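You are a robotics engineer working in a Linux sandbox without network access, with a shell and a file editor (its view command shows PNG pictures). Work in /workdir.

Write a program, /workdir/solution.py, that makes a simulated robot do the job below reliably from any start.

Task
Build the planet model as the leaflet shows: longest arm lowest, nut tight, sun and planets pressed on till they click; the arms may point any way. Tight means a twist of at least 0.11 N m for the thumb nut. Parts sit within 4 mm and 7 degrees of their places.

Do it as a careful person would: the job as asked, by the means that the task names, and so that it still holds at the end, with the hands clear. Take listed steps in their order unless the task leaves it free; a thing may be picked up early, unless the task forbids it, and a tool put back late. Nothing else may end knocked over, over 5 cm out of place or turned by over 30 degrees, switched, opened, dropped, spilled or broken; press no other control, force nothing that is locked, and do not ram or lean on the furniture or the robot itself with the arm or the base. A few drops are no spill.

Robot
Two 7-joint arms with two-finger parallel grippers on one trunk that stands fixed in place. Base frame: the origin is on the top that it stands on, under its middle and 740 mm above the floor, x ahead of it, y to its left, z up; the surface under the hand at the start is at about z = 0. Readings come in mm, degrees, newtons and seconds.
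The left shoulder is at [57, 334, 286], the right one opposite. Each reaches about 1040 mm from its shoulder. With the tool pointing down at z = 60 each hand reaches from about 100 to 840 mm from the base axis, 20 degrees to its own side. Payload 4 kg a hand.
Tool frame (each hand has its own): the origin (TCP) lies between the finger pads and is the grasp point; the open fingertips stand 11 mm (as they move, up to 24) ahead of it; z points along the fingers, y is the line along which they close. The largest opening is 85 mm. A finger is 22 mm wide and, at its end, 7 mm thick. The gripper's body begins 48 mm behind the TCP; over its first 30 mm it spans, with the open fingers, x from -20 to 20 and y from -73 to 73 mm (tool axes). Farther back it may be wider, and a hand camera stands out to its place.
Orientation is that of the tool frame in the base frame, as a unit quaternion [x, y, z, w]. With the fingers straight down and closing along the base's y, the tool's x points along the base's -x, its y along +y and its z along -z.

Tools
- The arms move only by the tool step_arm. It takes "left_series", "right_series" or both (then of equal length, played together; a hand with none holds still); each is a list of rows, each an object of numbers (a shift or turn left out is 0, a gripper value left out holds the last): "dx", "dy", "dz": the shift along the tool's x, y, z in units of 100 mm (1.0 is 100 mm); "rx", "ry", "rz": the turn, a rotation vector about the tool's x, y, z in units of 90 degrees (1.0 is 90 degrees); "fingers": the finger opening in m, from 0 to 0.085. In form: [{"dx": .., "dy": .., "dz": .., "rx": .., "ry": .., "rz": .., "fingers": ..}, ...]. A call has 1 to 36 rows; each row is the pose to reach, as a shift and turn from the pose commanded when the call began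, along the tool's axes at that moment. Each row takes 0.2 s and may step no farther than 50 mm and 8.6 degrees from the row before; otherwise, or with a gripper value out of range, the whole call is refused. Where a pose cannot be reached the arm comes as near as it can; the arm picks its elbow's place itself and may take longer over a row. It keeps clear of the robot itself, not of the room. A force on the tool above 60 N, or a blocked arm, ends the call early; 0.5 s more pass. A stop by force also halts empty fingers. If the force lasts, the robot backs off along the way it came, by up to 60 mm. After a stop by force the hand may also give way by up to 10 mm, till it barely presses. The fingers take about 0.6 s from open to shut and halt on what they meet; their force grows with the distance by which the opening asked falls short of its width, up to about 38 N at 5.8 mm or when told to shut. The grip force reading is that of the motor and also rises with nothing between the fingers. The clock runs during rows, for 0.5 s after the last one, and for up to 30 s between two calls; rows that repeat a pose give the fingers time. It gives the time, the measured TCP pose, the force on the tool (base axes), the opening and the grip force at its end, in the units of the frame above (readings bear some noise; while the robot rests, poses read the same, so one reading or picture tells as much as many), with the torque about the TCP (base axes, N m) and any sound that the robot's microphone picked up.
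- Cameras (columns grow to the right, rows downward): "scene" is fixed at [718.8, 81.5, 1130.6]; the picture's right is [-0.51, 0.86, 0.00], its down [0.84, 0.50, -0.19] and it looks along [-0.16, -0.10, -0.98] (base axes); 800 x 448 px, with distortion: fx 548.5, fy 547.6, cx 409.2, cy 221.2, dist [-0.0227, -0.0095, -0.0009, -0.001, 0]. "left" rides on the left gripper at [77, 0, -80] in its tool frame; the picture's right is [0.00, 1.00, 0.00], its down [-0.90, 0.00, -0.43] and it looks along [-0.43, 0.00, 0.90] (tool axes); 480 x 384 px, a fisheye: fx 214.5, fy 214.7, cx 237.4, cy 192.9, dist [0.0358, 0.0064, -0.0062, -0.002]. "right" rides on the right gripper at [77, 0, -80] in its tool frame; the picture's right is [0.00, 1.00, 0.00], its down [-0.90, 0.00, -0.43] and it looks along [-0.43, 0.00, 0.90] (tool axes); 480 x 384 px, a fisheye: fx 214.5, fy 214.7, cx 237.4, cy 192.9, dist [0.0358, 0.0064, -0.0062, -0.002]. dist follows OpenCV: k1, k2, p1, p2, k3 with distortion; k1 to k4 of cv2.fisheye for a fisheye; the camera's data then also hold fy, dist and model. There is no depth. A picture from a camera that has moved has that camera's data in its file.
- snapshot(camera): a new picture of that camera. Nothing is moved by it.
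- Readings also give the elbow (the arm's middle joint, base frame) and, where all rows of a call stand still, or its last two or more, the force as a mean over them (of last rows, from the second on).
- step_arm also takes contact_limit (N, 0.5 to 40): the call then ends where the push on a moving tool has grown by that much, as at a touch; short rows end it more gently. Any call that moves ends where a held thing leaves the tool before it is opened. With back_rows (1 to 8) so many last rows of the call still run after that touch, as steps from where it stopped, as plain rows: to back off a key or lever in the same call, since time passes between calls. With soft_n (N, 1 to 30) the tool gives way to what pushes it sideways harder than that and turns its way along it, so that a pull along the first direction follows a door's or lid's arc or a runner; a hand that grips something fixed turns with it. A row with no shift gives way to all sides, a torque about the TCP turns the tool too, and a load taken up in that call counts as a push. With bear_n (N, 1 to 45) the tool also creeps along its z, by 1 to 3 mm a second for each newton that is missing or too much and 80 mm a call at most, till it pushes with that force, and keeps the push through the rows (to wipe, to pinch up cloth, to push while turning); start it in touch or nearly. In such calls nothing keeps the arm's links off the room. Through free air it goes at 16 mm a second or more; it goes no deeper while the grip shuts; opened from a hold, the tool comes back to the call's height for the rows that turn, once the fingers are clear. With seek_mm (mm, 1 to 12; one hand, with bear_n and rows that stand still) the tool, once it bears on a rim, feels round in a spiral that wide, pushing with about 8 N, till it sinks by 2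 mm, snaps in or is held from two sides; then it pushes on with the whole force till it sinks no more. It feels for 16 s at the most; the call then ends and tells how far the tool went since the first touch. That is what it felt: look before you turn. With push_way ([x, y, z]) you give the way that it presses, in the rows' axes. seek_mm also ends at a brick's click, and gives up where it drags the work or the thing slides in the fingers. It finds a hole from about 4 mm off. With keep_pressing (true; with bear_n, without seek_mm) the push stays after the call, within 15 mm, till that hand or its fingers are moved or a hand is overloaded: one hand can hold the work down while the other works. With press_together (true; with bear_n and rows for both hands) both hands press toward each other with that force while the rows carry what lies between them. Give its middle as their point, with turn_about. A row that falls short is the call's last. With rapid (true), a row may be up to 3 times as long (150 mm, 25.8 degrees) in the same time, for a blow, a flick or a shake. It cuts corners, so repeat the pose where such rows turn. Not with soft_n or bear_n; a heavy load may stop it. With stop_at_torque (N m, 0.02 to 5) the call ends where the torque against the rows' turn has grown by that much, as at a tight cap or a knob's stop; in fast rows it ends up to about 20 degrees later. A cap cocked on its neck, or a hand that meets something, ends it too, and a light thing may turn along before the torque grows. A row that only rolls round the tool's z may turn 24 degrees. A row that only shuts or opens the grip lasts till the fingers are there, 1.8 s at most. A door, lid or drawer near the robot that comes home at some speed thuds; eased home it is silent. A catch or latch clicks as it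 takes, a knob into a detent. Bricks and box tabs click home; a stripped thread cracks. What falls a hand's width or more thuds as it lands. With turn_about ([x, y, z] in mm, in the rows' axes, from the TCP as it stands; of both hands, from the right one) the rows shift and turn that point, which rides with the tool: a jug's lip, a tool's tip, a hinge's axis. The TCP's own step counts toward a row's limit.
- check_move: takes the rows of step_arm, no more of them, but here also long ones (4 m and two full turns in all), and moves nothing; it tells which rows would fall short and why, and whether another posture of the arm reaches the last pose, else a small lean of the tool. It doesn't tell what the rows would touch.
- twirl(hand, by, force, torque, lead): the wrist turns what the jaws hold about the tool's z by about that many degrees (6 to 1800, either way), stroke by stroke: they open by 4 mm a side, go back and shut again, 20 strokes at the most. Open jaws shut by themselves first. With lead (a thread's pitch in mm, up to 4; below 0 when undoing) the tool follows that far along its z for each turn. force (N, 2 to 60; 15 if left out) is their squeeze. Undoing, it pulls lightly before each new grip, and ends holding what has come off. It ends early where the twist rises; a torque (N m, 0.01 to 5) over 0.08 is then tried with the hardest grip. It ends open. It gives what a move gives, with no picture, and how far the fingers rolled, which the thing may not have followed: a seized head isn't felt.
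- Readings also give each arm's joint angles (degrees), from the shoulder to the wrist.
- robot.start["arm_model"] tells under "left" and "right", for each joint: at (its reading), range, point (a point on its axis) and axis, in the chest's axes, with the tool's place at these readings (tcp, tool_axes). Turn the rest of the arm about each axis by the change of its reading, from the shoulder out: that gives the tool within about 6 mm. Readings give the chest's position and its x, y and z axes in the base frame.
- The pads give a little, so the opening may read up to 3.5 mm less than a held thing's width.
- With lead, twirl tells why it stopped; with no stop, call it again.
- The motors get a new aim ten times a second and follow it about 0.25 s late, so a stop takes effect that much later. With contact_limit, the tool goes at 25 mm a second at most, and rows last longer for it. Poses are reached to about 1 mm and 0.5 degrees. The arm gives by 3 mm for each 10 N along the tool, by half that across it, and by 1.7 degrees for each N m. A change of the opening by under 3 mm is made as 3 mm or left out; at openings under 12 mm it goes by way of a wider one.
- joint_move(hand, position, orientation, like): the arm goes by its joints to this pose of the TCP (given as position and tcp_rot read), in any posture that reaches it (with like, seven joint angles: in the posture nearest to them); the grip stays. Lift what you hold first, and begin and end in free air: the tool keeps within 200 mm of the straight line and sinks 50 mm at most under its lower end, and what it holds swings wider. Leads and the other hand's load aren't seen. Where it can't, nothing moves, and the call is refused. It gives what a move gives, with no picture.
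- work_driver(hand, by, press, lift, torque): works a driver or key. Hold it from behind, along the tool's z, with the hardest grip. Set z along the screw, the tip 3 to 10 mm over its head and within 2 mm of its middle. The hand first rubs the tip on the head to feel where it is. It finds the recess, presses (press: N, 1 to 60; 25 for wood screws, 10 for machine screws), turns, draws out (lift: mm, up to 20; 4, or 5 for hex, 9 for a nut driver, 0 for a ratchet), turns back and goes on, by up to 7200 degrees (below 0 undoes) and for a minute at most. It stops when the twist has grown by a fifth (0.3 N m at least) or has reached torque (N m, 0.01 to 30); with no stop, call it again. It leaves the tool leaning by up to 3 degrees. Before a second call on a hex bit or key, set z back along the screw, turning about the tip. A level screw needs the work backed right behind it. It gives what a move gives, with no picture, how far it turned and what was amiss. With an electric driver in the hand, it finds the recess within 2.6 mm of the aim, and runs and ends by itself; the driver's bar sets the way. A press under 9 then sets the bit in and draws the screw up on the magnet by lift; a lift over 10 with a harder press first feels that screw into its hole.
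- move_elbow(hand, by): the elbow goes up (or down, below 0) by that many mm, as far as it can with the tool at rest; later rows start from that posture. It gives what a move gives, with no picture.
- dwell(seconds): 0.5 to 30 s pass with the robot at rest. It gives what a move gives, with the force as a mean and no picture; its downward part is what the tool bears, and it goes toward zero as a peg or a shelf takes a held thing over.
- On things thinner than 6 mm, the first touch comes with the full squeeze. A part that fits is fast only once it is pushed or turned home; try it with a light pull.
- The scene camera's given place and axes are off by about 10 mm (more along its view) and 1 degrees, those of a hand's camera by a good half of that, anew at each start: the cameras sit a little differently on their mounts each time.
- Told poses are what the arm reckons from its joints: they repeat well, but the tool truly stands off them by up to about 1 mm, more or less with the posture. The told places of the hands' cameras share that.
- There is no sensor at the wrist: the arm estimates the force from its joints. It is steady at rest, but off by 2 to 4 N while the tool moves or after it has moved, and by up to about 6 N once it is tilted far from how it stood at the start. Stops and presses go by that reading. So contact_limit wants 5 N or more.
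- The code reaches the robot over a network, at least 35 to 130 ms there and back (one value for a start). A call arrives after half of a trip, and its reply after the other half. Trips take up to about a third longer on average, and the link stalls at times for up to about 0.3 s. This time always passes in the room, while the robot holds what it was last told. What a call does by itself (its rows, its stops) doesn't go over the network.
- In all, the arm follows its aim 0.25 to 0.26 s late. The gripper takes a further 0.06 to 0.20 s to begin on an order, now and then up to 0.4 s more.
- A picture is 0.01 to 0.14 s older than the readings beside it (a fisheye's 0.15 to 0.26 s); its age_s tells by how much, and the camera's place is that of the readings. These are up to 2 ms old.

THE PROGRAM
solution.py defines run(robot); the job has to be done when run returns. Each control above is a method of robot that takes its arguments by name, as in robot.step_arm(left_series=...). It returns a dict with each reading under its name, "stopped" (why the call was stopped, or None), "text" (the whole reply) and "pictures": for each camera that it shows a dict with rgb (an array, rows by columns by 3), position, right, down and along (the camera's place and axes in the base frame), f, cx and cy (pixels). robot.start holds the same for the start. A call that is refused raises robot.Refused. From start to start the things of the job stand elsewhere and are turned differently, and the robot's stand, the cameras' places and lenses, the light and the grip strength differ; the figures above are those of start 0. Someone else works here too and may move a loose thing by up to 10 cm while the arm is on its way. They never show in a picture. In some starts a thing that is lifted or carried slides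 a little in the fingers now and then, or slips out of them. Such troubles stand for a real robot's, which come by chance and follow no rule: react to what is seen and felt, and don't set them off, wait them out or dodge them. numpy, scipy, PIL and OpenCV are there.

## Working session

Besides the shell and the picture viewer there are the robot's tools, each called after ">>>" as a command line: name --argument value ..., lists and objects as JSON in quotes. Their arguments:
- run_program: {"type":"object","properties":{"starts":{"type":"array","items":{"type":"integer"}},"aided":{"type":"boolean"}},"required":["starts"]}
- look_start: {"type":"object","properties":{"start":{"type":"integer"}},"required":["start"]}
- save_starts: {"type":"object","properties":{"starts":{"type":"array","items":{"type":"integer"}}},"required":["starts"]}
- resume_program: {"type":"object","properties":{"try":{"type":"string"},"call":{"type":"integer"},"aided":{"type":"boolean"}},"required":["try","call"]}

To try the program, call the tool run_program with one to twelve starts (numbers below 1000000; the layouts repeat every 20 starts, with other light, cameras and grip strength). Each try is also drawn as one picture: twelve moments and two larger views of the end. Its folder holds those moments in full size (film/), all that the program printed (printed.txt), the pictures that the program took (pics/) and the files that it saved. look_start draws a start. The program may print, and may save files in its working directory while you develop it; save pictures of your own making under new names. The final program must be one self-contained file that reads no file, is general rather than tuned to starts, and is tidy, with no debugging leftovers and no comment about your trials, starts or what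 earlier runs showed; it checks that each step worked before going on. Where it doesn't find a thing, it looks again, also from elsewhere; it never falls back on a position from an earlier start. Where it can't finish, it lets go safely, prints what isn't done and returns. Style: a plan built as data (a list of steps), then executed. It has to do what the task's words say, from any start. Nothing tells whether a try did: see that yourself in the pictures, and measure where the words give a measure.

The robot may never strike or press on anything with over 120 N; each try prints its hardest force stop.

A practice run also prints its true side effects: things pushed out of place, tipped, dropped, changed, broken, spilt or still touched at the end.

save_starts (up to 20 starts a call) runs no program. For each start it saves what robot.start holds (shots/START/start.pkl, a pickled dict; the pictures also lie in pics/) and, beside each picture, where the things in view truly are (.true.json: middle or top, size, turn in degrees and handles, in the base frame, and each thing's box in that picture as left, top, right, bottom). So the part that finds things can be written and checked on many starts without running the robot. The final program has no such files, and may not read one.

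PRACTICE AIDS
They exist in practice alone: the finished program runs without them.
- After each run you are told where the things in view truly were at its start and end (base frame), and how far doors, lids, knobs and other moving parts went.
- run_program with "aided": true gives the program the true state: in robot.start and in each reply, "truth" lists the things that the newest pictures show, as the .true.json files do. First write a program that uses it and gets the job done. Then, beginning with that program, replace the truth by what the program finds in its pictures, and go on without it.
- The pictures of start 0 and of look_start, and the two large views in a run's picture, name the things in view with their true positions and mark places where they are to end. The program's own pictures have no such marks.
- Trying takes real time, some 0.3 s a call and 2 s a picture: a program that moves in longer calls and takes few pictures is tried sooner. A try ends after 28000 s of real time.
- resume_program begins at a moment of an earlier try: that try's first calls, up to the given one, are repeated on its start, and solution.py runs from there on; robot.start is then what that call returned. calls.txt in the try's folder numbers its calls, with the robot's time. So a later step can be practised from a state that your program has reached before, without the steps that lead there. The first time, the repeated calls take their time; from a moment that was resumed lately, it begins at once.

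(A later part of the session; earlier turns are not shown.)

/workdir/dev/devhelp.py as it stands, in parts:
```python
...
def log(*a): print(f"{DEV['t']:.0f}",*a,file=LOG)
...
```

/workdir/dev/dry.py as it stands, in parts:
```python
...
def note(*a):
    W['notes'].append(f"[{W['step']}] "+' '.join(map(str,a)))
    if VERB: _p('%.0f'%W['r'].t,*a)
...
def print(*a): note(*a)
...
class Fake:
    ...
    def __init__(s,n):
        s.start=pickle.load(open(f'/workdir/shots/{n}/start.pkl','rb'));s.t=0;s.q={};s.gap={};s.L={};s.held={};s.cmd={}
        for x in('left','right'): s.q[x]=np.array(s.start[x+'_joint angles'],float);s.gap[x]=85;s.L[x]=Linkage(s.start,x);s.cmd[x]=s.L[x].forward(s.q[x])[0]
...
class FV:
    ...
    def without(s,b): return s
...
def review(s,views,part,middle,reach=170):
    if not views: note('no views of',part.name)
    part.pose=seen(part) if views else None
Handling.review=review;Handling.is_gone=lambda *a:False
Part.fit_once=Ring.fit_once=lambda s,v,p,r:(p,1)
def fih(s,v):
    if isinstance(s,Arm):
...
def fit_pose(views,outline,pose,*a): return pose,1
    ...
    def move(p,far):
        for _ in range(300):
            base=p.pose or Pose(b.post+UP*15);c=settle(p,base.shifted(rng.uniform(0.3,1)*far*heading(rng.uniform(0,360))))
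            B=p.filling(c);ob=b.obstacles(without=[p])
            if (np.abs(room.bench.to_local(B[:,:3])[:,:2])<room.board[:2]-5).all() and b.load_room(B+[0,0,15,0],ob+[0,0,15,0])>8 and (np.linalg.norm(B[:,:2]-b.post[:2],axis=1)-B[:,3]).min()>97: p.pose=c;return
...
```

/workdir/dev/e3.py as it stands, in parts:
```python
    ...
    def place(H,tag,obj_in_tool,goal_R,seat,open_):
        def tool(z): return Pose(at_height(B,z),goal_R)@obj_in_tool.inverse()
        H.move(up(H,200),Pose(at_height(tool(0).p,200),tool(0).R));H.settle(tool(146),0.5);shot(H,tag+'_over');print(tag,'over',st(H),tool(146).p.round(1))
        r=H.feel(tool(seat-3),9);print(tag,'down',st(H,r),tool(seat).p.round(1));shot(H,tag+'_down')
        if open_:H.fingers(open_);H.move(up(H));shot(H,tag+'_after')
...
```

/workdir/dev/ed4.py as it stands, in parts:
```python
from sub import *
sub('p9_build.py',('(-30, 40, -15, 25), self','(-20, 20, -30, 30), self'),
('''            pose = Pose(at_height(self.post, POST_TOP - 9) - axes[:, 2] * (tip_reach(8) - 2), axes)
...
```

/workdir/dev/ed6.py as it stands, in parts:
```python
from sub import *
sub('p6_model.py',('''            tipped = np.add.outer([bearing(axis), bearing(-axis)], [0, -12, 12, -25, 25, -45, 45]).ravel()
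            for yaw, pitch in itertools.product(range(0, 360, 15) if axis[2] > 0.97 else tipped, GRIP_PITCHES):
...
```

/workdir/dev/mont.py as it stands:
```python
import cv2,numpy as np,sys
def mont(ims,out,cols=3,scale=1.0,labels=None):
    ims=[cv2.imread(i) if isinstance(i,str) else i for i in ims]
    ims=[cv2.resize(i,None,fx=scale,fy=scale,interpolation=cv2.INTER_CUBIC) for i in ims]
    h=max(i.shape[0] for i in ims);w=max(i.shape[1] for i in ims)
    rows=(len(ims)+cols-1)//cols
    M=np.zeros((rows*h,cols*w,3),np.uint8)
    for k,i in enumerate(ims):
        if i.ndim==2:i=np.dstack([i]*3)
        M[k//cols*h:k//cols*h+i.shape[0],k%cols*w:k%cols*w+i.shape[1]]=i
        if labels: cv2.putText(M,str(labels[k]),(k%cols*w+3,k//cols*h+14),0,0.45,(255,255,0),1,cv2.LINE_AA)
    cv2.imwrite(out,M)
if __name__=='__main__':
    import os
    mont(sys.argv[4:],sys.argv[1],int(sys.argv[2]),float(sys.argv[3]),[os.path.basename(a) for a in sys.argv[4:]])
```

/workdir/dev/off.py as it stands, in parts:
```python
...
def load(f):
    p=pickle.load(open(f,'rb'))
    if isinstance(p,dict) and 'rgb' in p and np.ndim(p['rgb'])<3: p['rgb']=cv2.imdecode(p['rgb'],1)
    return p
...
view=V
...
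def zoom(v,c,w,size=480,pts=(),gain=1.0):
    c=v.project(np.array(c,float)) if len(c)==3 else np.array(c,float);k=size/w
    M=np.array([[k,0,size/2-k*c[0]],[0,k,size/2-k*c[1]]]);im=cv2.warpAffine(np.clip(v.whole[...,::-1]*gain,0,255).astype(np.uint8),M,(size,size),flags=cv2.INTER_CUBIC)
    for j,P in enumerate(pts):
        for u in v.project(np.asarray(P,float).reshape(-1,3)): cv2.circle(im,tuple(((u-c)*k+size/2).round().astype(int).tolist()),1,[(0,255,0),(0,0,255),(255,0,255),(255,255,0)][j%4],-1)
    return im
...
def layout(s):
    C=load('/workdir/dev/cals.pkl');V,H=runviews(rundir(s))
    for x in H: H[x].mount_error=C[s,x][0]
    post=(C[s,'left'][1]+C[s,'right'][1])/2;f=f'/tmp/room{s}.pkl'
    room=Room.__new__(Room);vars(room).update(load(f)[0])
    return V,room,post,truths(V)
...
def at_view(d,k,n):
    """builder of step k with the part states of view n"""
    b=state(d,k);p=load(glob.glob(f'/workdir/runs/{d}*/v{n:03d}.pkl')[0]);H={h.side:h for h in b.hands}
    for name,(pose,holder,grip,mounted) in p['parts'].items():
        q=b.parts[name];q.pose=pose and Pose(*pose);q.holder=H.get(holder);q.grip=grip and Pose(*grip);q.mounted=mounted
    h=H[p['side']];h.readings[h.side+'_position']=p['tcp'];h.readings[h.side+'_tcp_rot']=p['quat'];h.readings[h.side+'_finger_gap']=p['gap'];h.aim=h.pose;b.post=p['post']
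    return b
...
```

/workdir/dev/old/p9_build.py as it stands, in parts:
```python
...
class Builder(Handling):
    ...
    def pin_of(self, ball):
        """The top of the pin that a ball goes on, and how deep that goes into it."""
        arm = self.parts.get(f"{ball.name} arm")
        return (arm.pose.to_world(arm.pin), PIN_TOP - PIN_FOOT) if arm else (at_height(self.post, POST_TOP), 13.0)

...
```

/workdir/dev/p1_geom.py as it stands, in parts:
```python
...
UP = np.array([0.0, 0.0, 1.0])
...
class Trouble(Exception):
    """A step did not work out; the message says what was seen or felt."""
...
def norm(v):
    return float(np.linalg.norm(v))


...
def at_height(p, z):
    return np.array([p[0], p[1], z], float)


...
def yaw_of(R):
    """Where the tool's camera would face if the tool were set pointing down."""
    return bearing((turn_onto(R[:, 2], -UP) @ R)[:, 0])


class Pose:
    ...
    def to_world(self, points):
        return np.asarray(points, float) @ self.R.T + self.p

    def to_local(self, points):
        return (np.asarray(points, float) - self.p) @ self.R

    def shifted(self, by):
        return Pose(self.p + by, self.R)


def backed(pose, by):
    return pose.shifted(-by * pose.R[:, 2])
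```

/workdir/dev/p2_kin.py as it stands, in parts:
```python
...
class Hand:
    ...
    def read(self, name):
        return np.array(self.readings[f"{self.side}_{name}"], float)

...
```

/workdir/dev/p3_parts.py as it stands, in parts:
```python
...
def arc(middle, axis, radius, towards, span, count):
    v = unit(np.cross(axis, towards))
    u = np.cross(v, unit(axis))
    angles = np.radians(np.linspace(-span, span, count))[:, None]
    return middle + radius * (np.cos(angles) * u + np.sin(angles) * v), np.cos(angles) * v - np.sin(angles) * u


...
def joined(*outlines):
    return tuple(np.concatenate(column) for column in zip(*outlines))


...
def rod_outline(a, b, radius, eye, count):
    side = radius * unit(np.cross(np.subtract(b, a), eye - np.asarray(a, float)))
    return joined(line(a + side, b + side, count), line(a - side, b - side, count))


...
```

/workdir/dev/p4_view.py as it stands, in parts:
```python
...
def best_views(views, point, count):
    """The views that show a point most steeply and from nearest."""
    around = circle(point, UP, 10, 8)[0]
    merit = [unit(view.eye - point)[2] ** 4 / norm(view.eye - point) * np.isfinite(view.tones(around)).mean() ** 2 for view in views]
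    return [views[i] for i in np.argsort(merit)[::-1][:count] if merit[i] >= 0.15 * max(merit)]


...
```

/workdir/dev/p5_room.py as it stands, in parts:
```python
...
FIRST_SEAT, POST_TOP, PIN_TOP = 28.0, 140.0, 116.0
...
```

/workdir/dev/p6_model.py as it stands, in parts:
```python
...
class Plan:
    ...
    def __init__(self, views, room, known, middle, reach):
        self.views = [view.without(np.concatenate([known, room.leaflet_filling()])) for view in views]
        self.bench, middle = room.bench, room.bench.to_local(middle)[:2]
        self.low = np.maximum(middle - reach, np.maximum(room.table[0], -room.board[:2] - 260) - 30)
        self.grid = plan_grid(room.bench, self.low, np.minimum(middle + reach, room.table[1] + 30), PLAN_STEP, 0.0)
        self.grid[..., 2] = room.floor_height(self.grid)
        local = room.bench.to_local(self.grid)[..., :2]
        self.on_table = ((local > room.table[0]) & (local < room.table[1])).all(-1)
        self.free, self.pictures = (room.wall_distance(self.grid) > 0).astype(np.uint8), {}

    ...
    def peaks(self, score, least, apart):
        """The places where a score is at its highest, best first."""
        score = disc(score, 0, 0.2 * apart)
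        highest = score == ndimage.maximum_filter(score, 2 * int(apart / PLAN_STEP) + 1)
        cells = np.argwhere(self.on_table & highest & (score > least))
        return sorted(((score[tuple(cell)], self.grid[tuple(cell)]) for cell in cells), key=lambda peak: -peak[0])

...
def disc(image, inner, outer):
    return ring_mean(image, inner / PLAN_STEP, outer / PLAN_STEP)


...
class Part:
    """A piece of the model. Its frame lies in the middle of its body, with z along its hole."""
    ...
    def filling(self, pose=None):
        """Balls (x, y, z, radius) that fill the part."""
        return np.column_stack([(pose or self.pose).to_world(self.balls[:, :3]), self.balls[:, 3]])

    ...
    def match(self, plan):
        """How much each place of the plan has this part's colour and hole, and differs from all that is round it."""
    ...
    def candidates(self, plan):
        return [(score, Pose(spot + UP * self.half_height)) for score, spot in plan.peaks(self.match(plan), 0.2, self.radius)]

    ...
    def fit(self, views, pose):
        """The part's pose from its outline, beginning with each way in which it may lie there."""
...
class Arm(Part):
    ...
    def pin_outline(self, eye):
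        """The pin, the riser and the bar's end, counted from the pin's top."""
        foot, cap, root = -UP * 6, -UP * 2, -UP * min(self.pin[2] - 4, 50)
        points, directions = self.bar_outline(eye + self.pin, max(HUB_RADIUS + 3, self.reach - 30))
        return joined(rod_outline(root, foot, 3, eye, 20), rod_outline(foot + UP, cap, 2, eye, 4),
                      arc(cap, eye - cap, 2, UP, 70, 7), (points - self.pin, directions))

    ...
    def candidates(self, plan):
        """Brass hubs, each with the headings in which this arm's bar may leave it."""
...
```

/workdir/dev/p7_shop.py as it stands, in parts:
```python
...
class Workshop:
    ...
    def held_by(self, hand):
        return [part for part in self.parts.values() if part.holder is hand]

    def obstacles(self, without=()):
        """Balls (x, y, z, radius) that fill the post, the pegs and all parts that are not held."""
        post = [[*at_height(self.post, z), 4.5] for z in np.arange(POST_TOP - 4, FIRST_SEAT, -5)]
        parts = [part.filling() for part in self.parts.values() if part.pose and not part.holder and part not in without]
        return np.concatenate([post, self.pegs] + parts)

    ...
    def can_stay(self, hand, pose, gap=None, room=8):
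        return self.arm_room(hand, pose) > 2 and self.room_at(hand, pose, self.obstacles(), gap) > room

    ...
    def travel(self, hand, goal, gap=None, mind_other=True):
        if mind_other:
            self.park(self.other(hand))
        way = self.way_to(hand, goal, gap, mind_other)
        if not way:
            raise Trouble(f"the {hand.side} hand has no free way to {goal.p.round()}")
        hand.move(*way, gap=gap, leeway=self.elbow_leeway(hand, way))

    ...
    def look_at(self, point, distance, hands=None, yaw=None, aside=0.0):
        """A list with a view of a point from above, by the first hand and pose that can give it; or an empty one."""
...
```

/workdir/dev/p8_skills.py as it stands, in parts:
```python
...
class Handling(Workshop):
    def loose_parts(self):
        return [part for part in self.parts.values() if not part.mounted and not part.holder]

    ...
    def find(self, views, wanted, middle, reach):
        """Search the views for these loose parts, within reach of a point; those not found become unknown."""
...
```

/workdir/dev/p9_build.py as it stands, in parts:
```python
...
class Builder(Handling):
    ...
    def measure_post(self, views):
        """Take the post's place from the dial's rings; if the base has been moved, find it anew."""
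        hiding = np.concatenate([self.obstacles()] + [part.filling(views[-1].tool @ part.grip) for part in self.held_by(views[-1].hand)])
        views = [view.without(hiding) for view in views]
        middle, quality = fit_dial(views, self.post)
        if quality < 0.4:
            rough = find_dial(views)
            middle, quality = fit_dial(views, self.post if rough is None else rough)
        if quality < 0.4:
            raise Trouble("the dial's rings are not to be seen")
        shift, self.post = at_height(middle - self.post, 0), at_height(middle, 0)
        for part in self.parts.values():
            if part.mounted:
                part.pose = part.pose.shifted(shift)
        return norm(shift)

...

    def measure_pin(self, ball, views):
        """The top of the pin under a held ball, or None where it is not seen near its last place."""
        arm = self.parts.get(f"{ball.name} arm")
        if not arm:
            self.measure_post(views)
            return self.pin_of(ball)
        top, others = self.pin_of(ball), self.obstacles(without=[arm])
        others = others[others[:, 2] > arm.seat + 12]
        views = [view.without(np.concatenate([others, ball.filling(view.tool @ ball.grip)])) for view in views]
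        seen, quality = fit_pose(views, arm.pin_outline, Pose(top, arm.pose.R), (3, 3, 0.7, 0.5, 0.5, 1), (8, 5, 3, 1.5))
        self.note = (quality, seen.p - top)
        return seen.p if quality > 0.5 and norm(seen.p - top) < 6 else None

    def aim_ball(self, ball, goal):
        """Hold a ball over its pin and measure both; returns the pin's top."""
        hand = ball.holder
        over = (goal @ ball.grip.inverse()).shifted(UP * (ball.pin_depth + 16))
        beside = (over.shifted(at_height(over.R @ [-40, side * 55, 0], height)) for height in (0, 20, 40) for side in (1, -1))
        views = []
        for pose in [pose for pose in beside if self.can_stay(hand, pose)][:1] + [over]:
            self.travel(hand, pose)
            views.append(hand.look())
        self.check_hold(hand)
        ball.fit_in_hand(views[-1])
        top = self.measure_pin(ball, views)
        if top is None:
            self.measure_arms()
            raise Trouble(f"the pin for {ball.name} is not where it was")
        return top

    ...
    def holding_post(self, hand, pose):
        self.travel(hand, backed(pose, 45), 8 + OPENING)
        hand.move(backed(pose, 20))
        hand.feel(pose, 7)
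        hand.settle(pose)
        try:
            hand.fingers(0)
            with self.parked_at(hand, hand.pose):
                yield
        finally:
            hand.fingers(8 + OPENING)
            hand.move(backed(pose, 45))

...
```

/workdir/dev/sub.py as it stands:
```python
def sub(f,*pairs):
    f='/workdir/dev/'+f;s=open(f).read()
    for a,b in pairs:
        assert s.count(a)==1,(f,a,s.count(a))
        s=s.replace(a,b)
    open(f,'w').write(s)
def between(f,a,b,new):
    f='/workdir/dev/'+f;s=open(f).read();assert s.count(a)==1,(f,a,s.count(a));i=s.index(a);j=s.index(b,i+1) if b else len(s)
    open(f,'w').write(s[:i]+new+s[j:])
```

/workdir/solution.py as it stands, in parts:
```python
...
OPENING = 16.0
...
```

View /tmp/m.png

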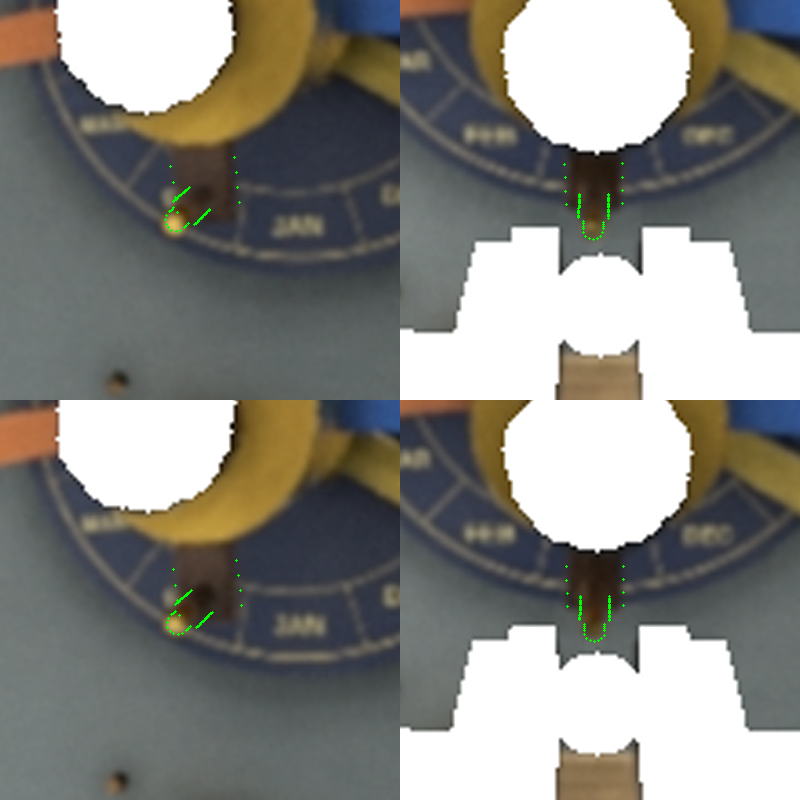

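```bash
cd /workdir/dev; cat > ed9.py <<'E'
from sub import *
sub('p6_model.py',('''        return joined(rod_outline(root, foot, 3, eye, 20), rod_outline(foot + UP, cap, 2, eye, 4),
                      arc(cap, eye - cap, 2, UP, 70, 7), (points - self.pin, directions))''','''        return joined(rod_outline(root, foot, 3, eye, int(norm(root - foot) / 3)), rod_outline(foot + UP, cap, 2, eye, 4),
                      arc(cap, eye - cap, 2, UP, 80, 12), (points - self.pin, directions))'''))
between('p9_build.py','    def measure_pin(','    def aim_ball','''    def measure_pin(self, ball, views):
        """The top of the pin under a held ball, or None where it is not seen near its last place."""
        self.measure_post(views)
        arm, top = self.parts.get(f"{ball.name} arm"), self.pin_of(ball)
        if not arm:
            return top
        others = self.obstacles(without=[arm])
        others = others[others[:, 2] > arm.seat + 12]
        views = [view.without(np.concatenate([others, ball.filling(view.tool @ ball.grip)])) for view in views]
        play = 0.1 + 0.008 * arm.pin[2]
        seen, quality = fit_pose(views, arm.pin_outline, Pose(top, arm.pose.R), (play, 3, 0.3, 0.5, 0.5, 1), (8, 5, 3, 1.5), arm.pose.R)
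        self.note = (quality, (seen.p - top) @ arm.pose.R)
        return seen.p if quality > 0.4 and norm(seen.p - top) < 7 else None

''')
sub('p9_build.py',('''        beside = (over.shifted(at_height(over.R @ [-40, side * 55, 0], height)) for height in (0, 20, 40) for side in (1, -1))
        views = []
        for pose in [pose for pose in beside if self.can_stay(hand, pose)][:1] + [over]:
''','''        beside = [over.shifted(at_height(over.R @ [-40, side * 55, 0], height)) for height in (0, 20, 40) for side in (1, -1)]
        views = []
        for pose in [pose for pose in beside if self.can_stay(hand, pose)][:2] + [over]:
'''))
E
python3 ed9.py; cat > t5.py <<'E'
exec(open('/workdir/dev/off.py').read())
import re
ims=[]
for s in(2,3,8):
  d=f'031_start{s}';L=open(f'/workdir/runs/{d}/log.txt').read().split('\n');last=[]
  for l in L:
    m=re.match(r'\d+ STEP (\d+)',l)
    if m: k=int(m[1])
    m=re.match(r'\d+ +view (\d+)',l)
    if m: last.append(int(m[1]))
    m=re.match(r'\d+ +> aim_ball (\w+)',l)
    if m: name=m[1];last=[]
    if len(last)==2 and 'name' in dir() and name:
        ns=last[:];b=at_view(d,k,ns[1]);vs=[view(d,n) for n in ns];ball=b.parts[name]
        for v in vs: v.hand=ball.holder
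        if name!='sun':
            arm=b.parts[name+' arm'];p0=b.post.copy();r=b.measure_pin(ball,vs);top=b.pin_of(ball)
            print(s,name,'post',(b.post-p0).round(1)[:2],'q%.2f'%b.note[0],b.note[1].round(2))
            if name in('Mercury','Venus') and r is not None:
                seen=Pose(r,arm.pose.R)
                ims.append(np.vstack([zoom(v,top-UP*6,44,200,[seen.to_world(arm.pin_outline(seen.to_local(v.eye))[0])],1.5) for v in vs]))
        name=None
ims=ims[:12]+[ims[0]*0]*(12-len(ims))
cv2.imwrite('/tmp/m.png',np.vstack([np.hstack(ims[:6]),np.hstack(ims[6:12])]))
E
python3 t5.py
```

```text
2 Mercury post [0.7 0.4] q0.70 [ 0.03 -1.93 -0.  ]
2 Mercury post [0.6 0.5] q0.71 [-0.04 -1.98 -0.05]
2 Mercury post [1.  0.5] q0.74 [-0.02 -1.82 -0.06]
2 Venus post [0.4 0.4] q0.71 [0.06 0.63 0.01]
2 Venus post [0.4 0.8] q0.28 [-0.09 -2.22 -0.01]
2 Venus post [0.4 0.7] q0.63 [-0.2  -0.95 -0.14]
2 Earth post [0.1 0.3] q0.83 [ 0.38 -0.46  0.08]
2 Mars post [0.5 0.4] q0.72 [-0.17  0.13 -0.02]
2 Jupiter post [0.6 0.5] q0.81 [-0.16 -0.55 -0.01]
2 Saturn post [0.5 0.4] q0.93 [-0.14 -0.78 -0.01]
2 Uranus post [-0.   0.5] q0.76 [-0.51  1.52 -0.03]
2 Neptune post [0.7 0.4] q0.86 [0.29 1.29 0.02]
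3 Mercury post [-0.2  1.9] q0.74 [ 0.11 -1.32  0.09]
3 Mercury post [-0.1  2. ] q0.31 [ 0.04 -0.54 -0.02]
3 Mercury post [0.4 2.6] q0.76 [ 0.   -0.96 -0.01]
3 Venus post [0.  2.3] q0.85 [0.26 2.12 0.1 ]
3 Earth post [0.2 2.5] q0.75 [0.09 1.58 0.04]
3 Mars post [0.2 2.1] q0.84 [0.3  1.49 0.04]
3 Jupiter post [-0.5 -0.3] q0.81 [ 0.11  2.61 -0.  ]
3 Saturn post [0.3 2.6] q0.73 [-0.36  1.94  0.06]
3 Uranus post [-0.1  2.3] q0.83 [ 0.56  1.65 -0.01]
3 Neptune post [-0.1  2.8] q0.92 [ 0.71  1.36 -0.07]
8 Mercury post [0.6 0.2] q0.75 [ 0.21 -0.04  0.08]
8 Venus post [-0.1  0.6] q0.82 [-0.13  0.45 -0.03]Traceback (most recent call last):
  File "/workdir/dev/t5.py", line 17, in <module>
    arm=b.parts[name+' arm'];p0=b.post.copy();r=b.measure_pin(ball,vs);top=b.pin_of(ball)
                                                ~~~~~~~~~~~~~^^^^^^^^^
  File "/workdir/dev/p9_build.py", line 193, in measure_pin
    self.measure_post(views)
    ~~~~~~~~~~~~~~~~~^^^^^^^
  File "/workdir/dev/p9_build.py", line 24, in measure_post
    raise Trouble("the dial's rings are not to be seen")
Trouble: the dial's rings are not to be seen
```

View /tmp/m.png

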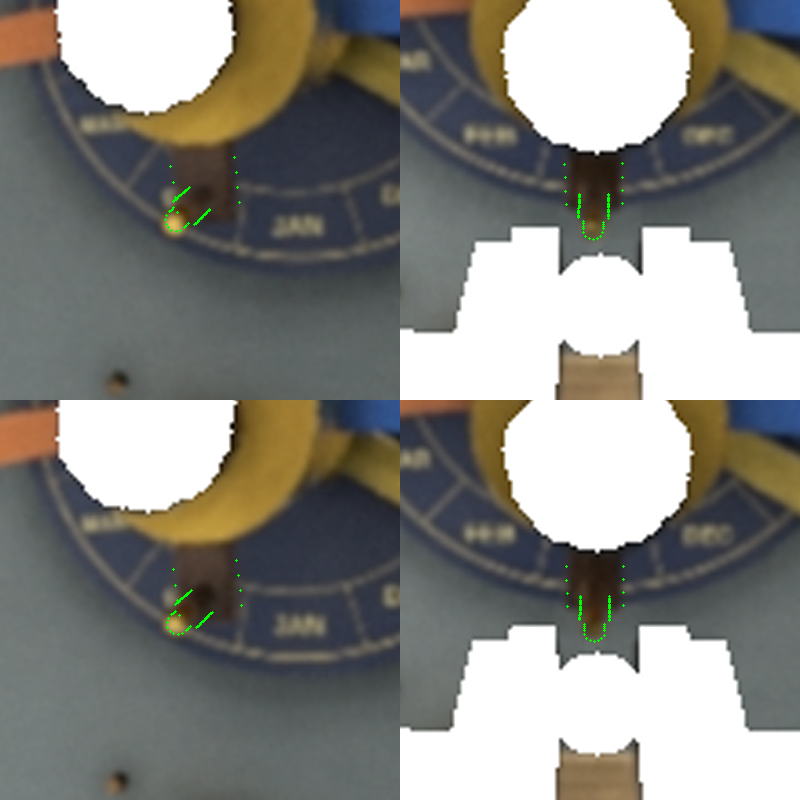

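```bash
cd /workdir/dev; cat > ed10.py <<'E'
from sub import *
sub('p9_build.py',('''        self.measure_post(views)
        arm, top = self.parts.get(f"{ball.name} arm"), self.pin_of(ball)
        if not arm:
            return top
''','''        arm, play = self.parts.get(f"{ball.name} arm"), 2.0
        if not arm:
            self.measure_post(views)
            return self.pin_of(ball)
        with contextlib.suppress(Trouble):
            self.measure_post(views)
            play = 0.15 + 0.008 * arm.pin[2]
'''),('''        others = self.obstacles(without=[arm])
        others = others[others[:, 2] > arm.seat + 12]''','''        top, others = self.pin_of(ball), self.obstacles(without=[arm])
        others = others[others[:, 2] > arm.seat + 12]'''),('''        play = 0.1 + 0.008 * arm.pin[2]
''',''),
('''        self.travel(hand, backed(pose, 45), 8 + OPENING)
        hand.move(backed(pose, 20))
''','''        planned = self.post
        self.measure_post(self.look_at(self.post + UP * PIN_TOP, 200, [hand], yaw_of(pose.R)))
        pose = pose.shifted(self.post - planned)
        self.travel(hand, backed(pose, 20), 8 + OPENING)
'''),
('''        hiding = np.concatenate([self.obstacles()] + [part.filling(views[-1].tool @ part.grip) for part in self.held_by(views[-1].hand)])
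        views = [view.without(hiding) for view in views]
''','''        if not views:
            raise Trouble("there is no room to look at the base")
        views = [view.without(np.concatenate([self.obstacles()] + [part.filling(view.tool @ part.grip) for part in self.held_by(view.hand)]))
                 for view in views]
'''))
E
python3 ed10.py; python3 t5.py | tail -7; cat /tmp/d3.txt | cut -c1-200
```

```text
3 Neptune post [-0.1  2.8] q0.92 [ 0.72  1.36 -0.07]
8 Mercury post [0.6 0.2] q0.76 [ 0.25 -0.04  0.07]
8 Venus post [-0.1  0.6] q0.82 [-0.16  0.46 -0.02]
8 Earth post [0. 0.] q0.85 [-0.05  1.18  0.1 ]
8 Mars post [0.5 0.3] q0.83 [ 0.25 -0.56 -0.  ]
8 Jupiter post [0.7 0.2] q0.76 [ 0.2  -1.54  0.02]
8 Saturn post [-0.   0.5] q0.78 [-0.12 -0.99  0.03]
20 OK t1463 cpu30 {} j6=16(stock) miss=0(end) wall=87(sun) arms=107(sun)Traceback (most recent call last):
  File "/workdir/dev/t5.py", line 17, in <module>
    arm=b.parts[name+' arm'];p0=b.post.copy();r=b.measure_pin(ball,vs);top=b.pin_of(ball)
                                                ~~~~~~~~~~~~~^^^^^^^^^
  File "/workdir/dev/p9_build.py", line 200, in measure_pin
    self.measure_post(views)
    ~~~~~~~~~~~~~~~~~^^^^^^^
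  File "/workdir/dev/p9_build.py", line 19, in measure_post
    views = [view.without(np.concatenate([self.obstacles()] + [part.filling(view.tool @ part.grip) for part in self.held_by(view.hand)]))
                                                                            ~~~~~~~~~~^~~~~~~~~~~
  File "/workdir/dev/p1_geom.py", line 102, in __matmul__
    return Pose(self.p + self.R @ other.p, self.R @ other.R)
                                  ^^^^^^^
AttributeError: 'NoneType' object has no attribute 'p'
```

View /tmp/m.png

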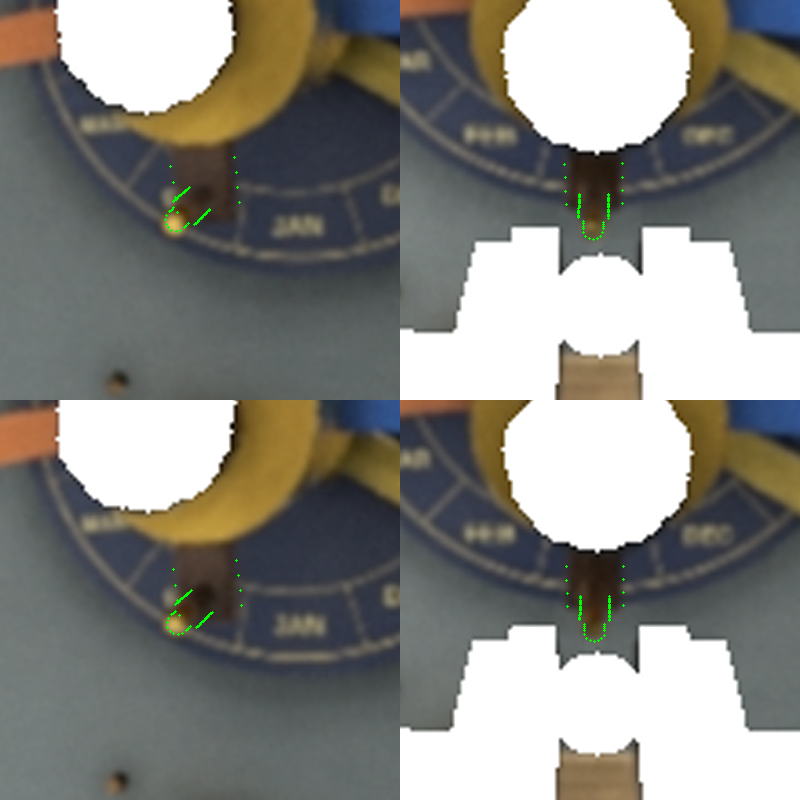

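```bash
cd /workdir/dev; sed -i "s/if name!='sun':/if name!='sun' and ball.holder:/" t5.py; python3 t5.py > /tmp/a.txt 2>&1; tail -2 /tmp/a.txt; ls -la /tmp/m.png
```

```text
8 Jupiter post [0.7 0.2] q0.76 [ 0.2  -1.54  0.02]
8 Saturn post [-0.   0.5] q0.78 [-0.12 -0.99  0.03]
-rw-r--r-- 1 agent agent 924966 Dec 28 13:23 /tmp/m.png
```

View /tmp/m.png

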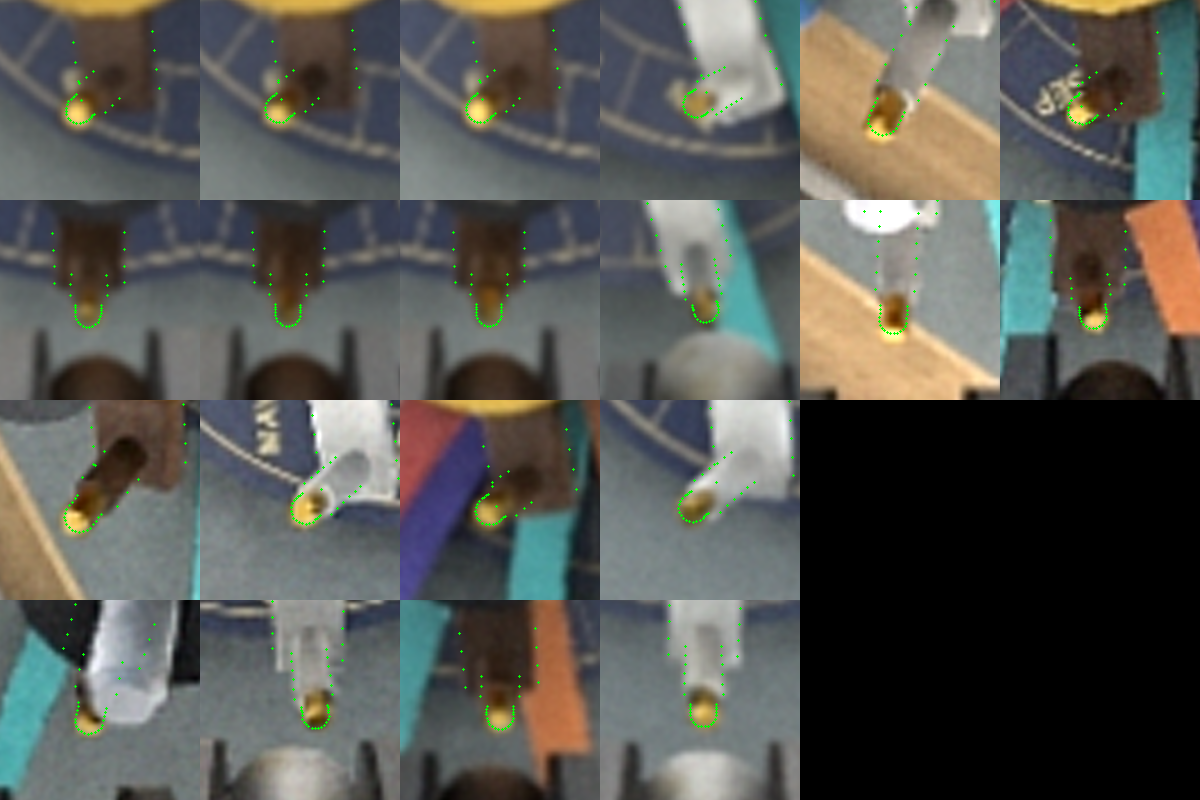

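```bash
cat /tmp/d3.txt | cut -c1-200
```

```text
20 OK t1463 cpu30 {} j6=16(stock) miss=0(end) wall=87(sun) arms=107(sun)
```

```bash
cd /workdir/dev; cat > ed11.py <<'E'
from sub import *
sub('p6_model.py',('''        self.on_table = ((local > room.table[0]) & (local < room.table[1])).all(-1)
''','''        off_board = (np.abs(local) - room.board[:2]).max(-1)
        self.likely = ((local > room.table[0]) & (local < room.table[1])).all(-1) * np.interp(off_board, (140, 200), (1.0, 0.6))
'''),('''        score = disc(score, 0, 0.2 * apart)
''','''        score = disc(score, 0, 0.2 * apart) * self.likely
'''),('np.argwhere(self.on_table & highest & (score > least))','np.argwhere(highest & (score > least))'))
E
python3 ed11.py; cat > t6.py <<'E'
exec(open('/workdir/dev/off.py').read())
class R0:
    class Refused(Exception): pass
    def __init__(s,n): s.start=pickle.load(open(f'/workdir/shots/{n}/start.pkl','rb'))
_s=Part.search;ims=[]
def search(self,plan):
    r=_s(self,plan)
    if self.name in('Mercury','nut'):
        o=[]
        for sc,P in self.candidates(plan)[:4]:
            Q,q=self.fit(best_views(plan.views,P.p,3),P);o.append('%s s%.2f q%.2f'%(plan.bench.to_local(Q.p).round().astype(int),sc,q))
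        print(s,self.name,r and plan.bench.to_local(r.p).round(),o)
    return r
Part.search=search
for s in map(int,sys.argv[1:]):
    b=Builder(R0(s));V,room,post,T=layout(s);b.room,b.post=room,post
    b.find(V,b.loose_parts(),post,1400)
E
python3 t6.py 1 14 12 19 16; cat /tmp/d3.txt | cut -c1-200
```

```text
1 nut [106.  79.  15.] ['[106  79  15] s0.35 q0.56', '[  50 -635    9] s0.21 q0.38']
1 Mercury [171. 315.   7.] ['[-291 -257    8] s0.54 q0.47', '[162 316   6] s0.53 q0.43', '[171 315   7] s0.53 q0.76', '[162 307   8] s0.50 q0.44']
14 nut [ 66. 224.  15.] ['[ 66 224  15] s0.35 q0.82', '[  75 -177   22] s0.21 q0.17']
14 Mercury None ['[ 77 402   7] s0.55 q0.40', '[ 66 404  15] s0.45 q0.44', '[-305 -276    8] s0.42 q0.35', '[ 87 402   8] s0.40 q0.37']
12 nut None ['[ 98 136  11] s0.31 q0.39', '[108 150  12] s0.31 q0.32', '[ 137 -125   20] s0.23 q0.34', '[ -8 236  18] s0.21 q0.23']
12 Mercury [ -9. 241.  11.] ['[ -9 241  11] s0.88 q0.75', '[ 161 -320    4] s0.40 q0.49', '[-155  216   22] s0.40 q0.39', '[ 161 -247   11] s0.39 q0.43']
19 nut [103. 349.  14.] ['[103 349  14] s0.30 q0.71', '[82 -2 21] s0.28 q0.22', '[77 38 22] s0.27 q0.23', '[-22 100  22] s0.23 q0.21']
19 Mercury [ 14. 371.  15.] ['[ 14 371  15] s0.68 q0.58', '[ -53 -408   10] s0.41 q0.42', '[-164  324    7] s0.39 q0.20', '[  11 -410   11] s0.38 q0.53']
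16 nut [ 86. 277.  19.] ['[ 86 277  19] s0.32 q0.51', '[-110  154   21] s0.23 q0.17', '[93 55 18] s0.23 q0.19', '[ 81 -16  17] s0.21 q0.16']
16 Mercury [98. 61. 13.] ['[98 61 13] s0.91 q0.65', '[-180  358   10] s0.45 q0.35', '[-301 -270    8] s0.44 q0.46', '[-169  375   10] s0.41 q0.34']
20 OK t1463 cpu30 {} j6=16(stock) miss=0(end) wall=87(sun) arms=107(sun)
21 OK t1817 cpu78 {'Uranus arm': 2, 'Mercury': 4, 'Jupiter': 3} j6=13(Jupiter arm) miss=0(end) wall=57(stock) arms=107(sun)
22 OK t1966 cpu44 {'Venus': 3, 'Jupiter': 3, 'Uranus': 3, 'Neptune': 3} j6=-17(Jupiter) miss=0(end) wall=50(Jupiter) arms=107(sun)
```

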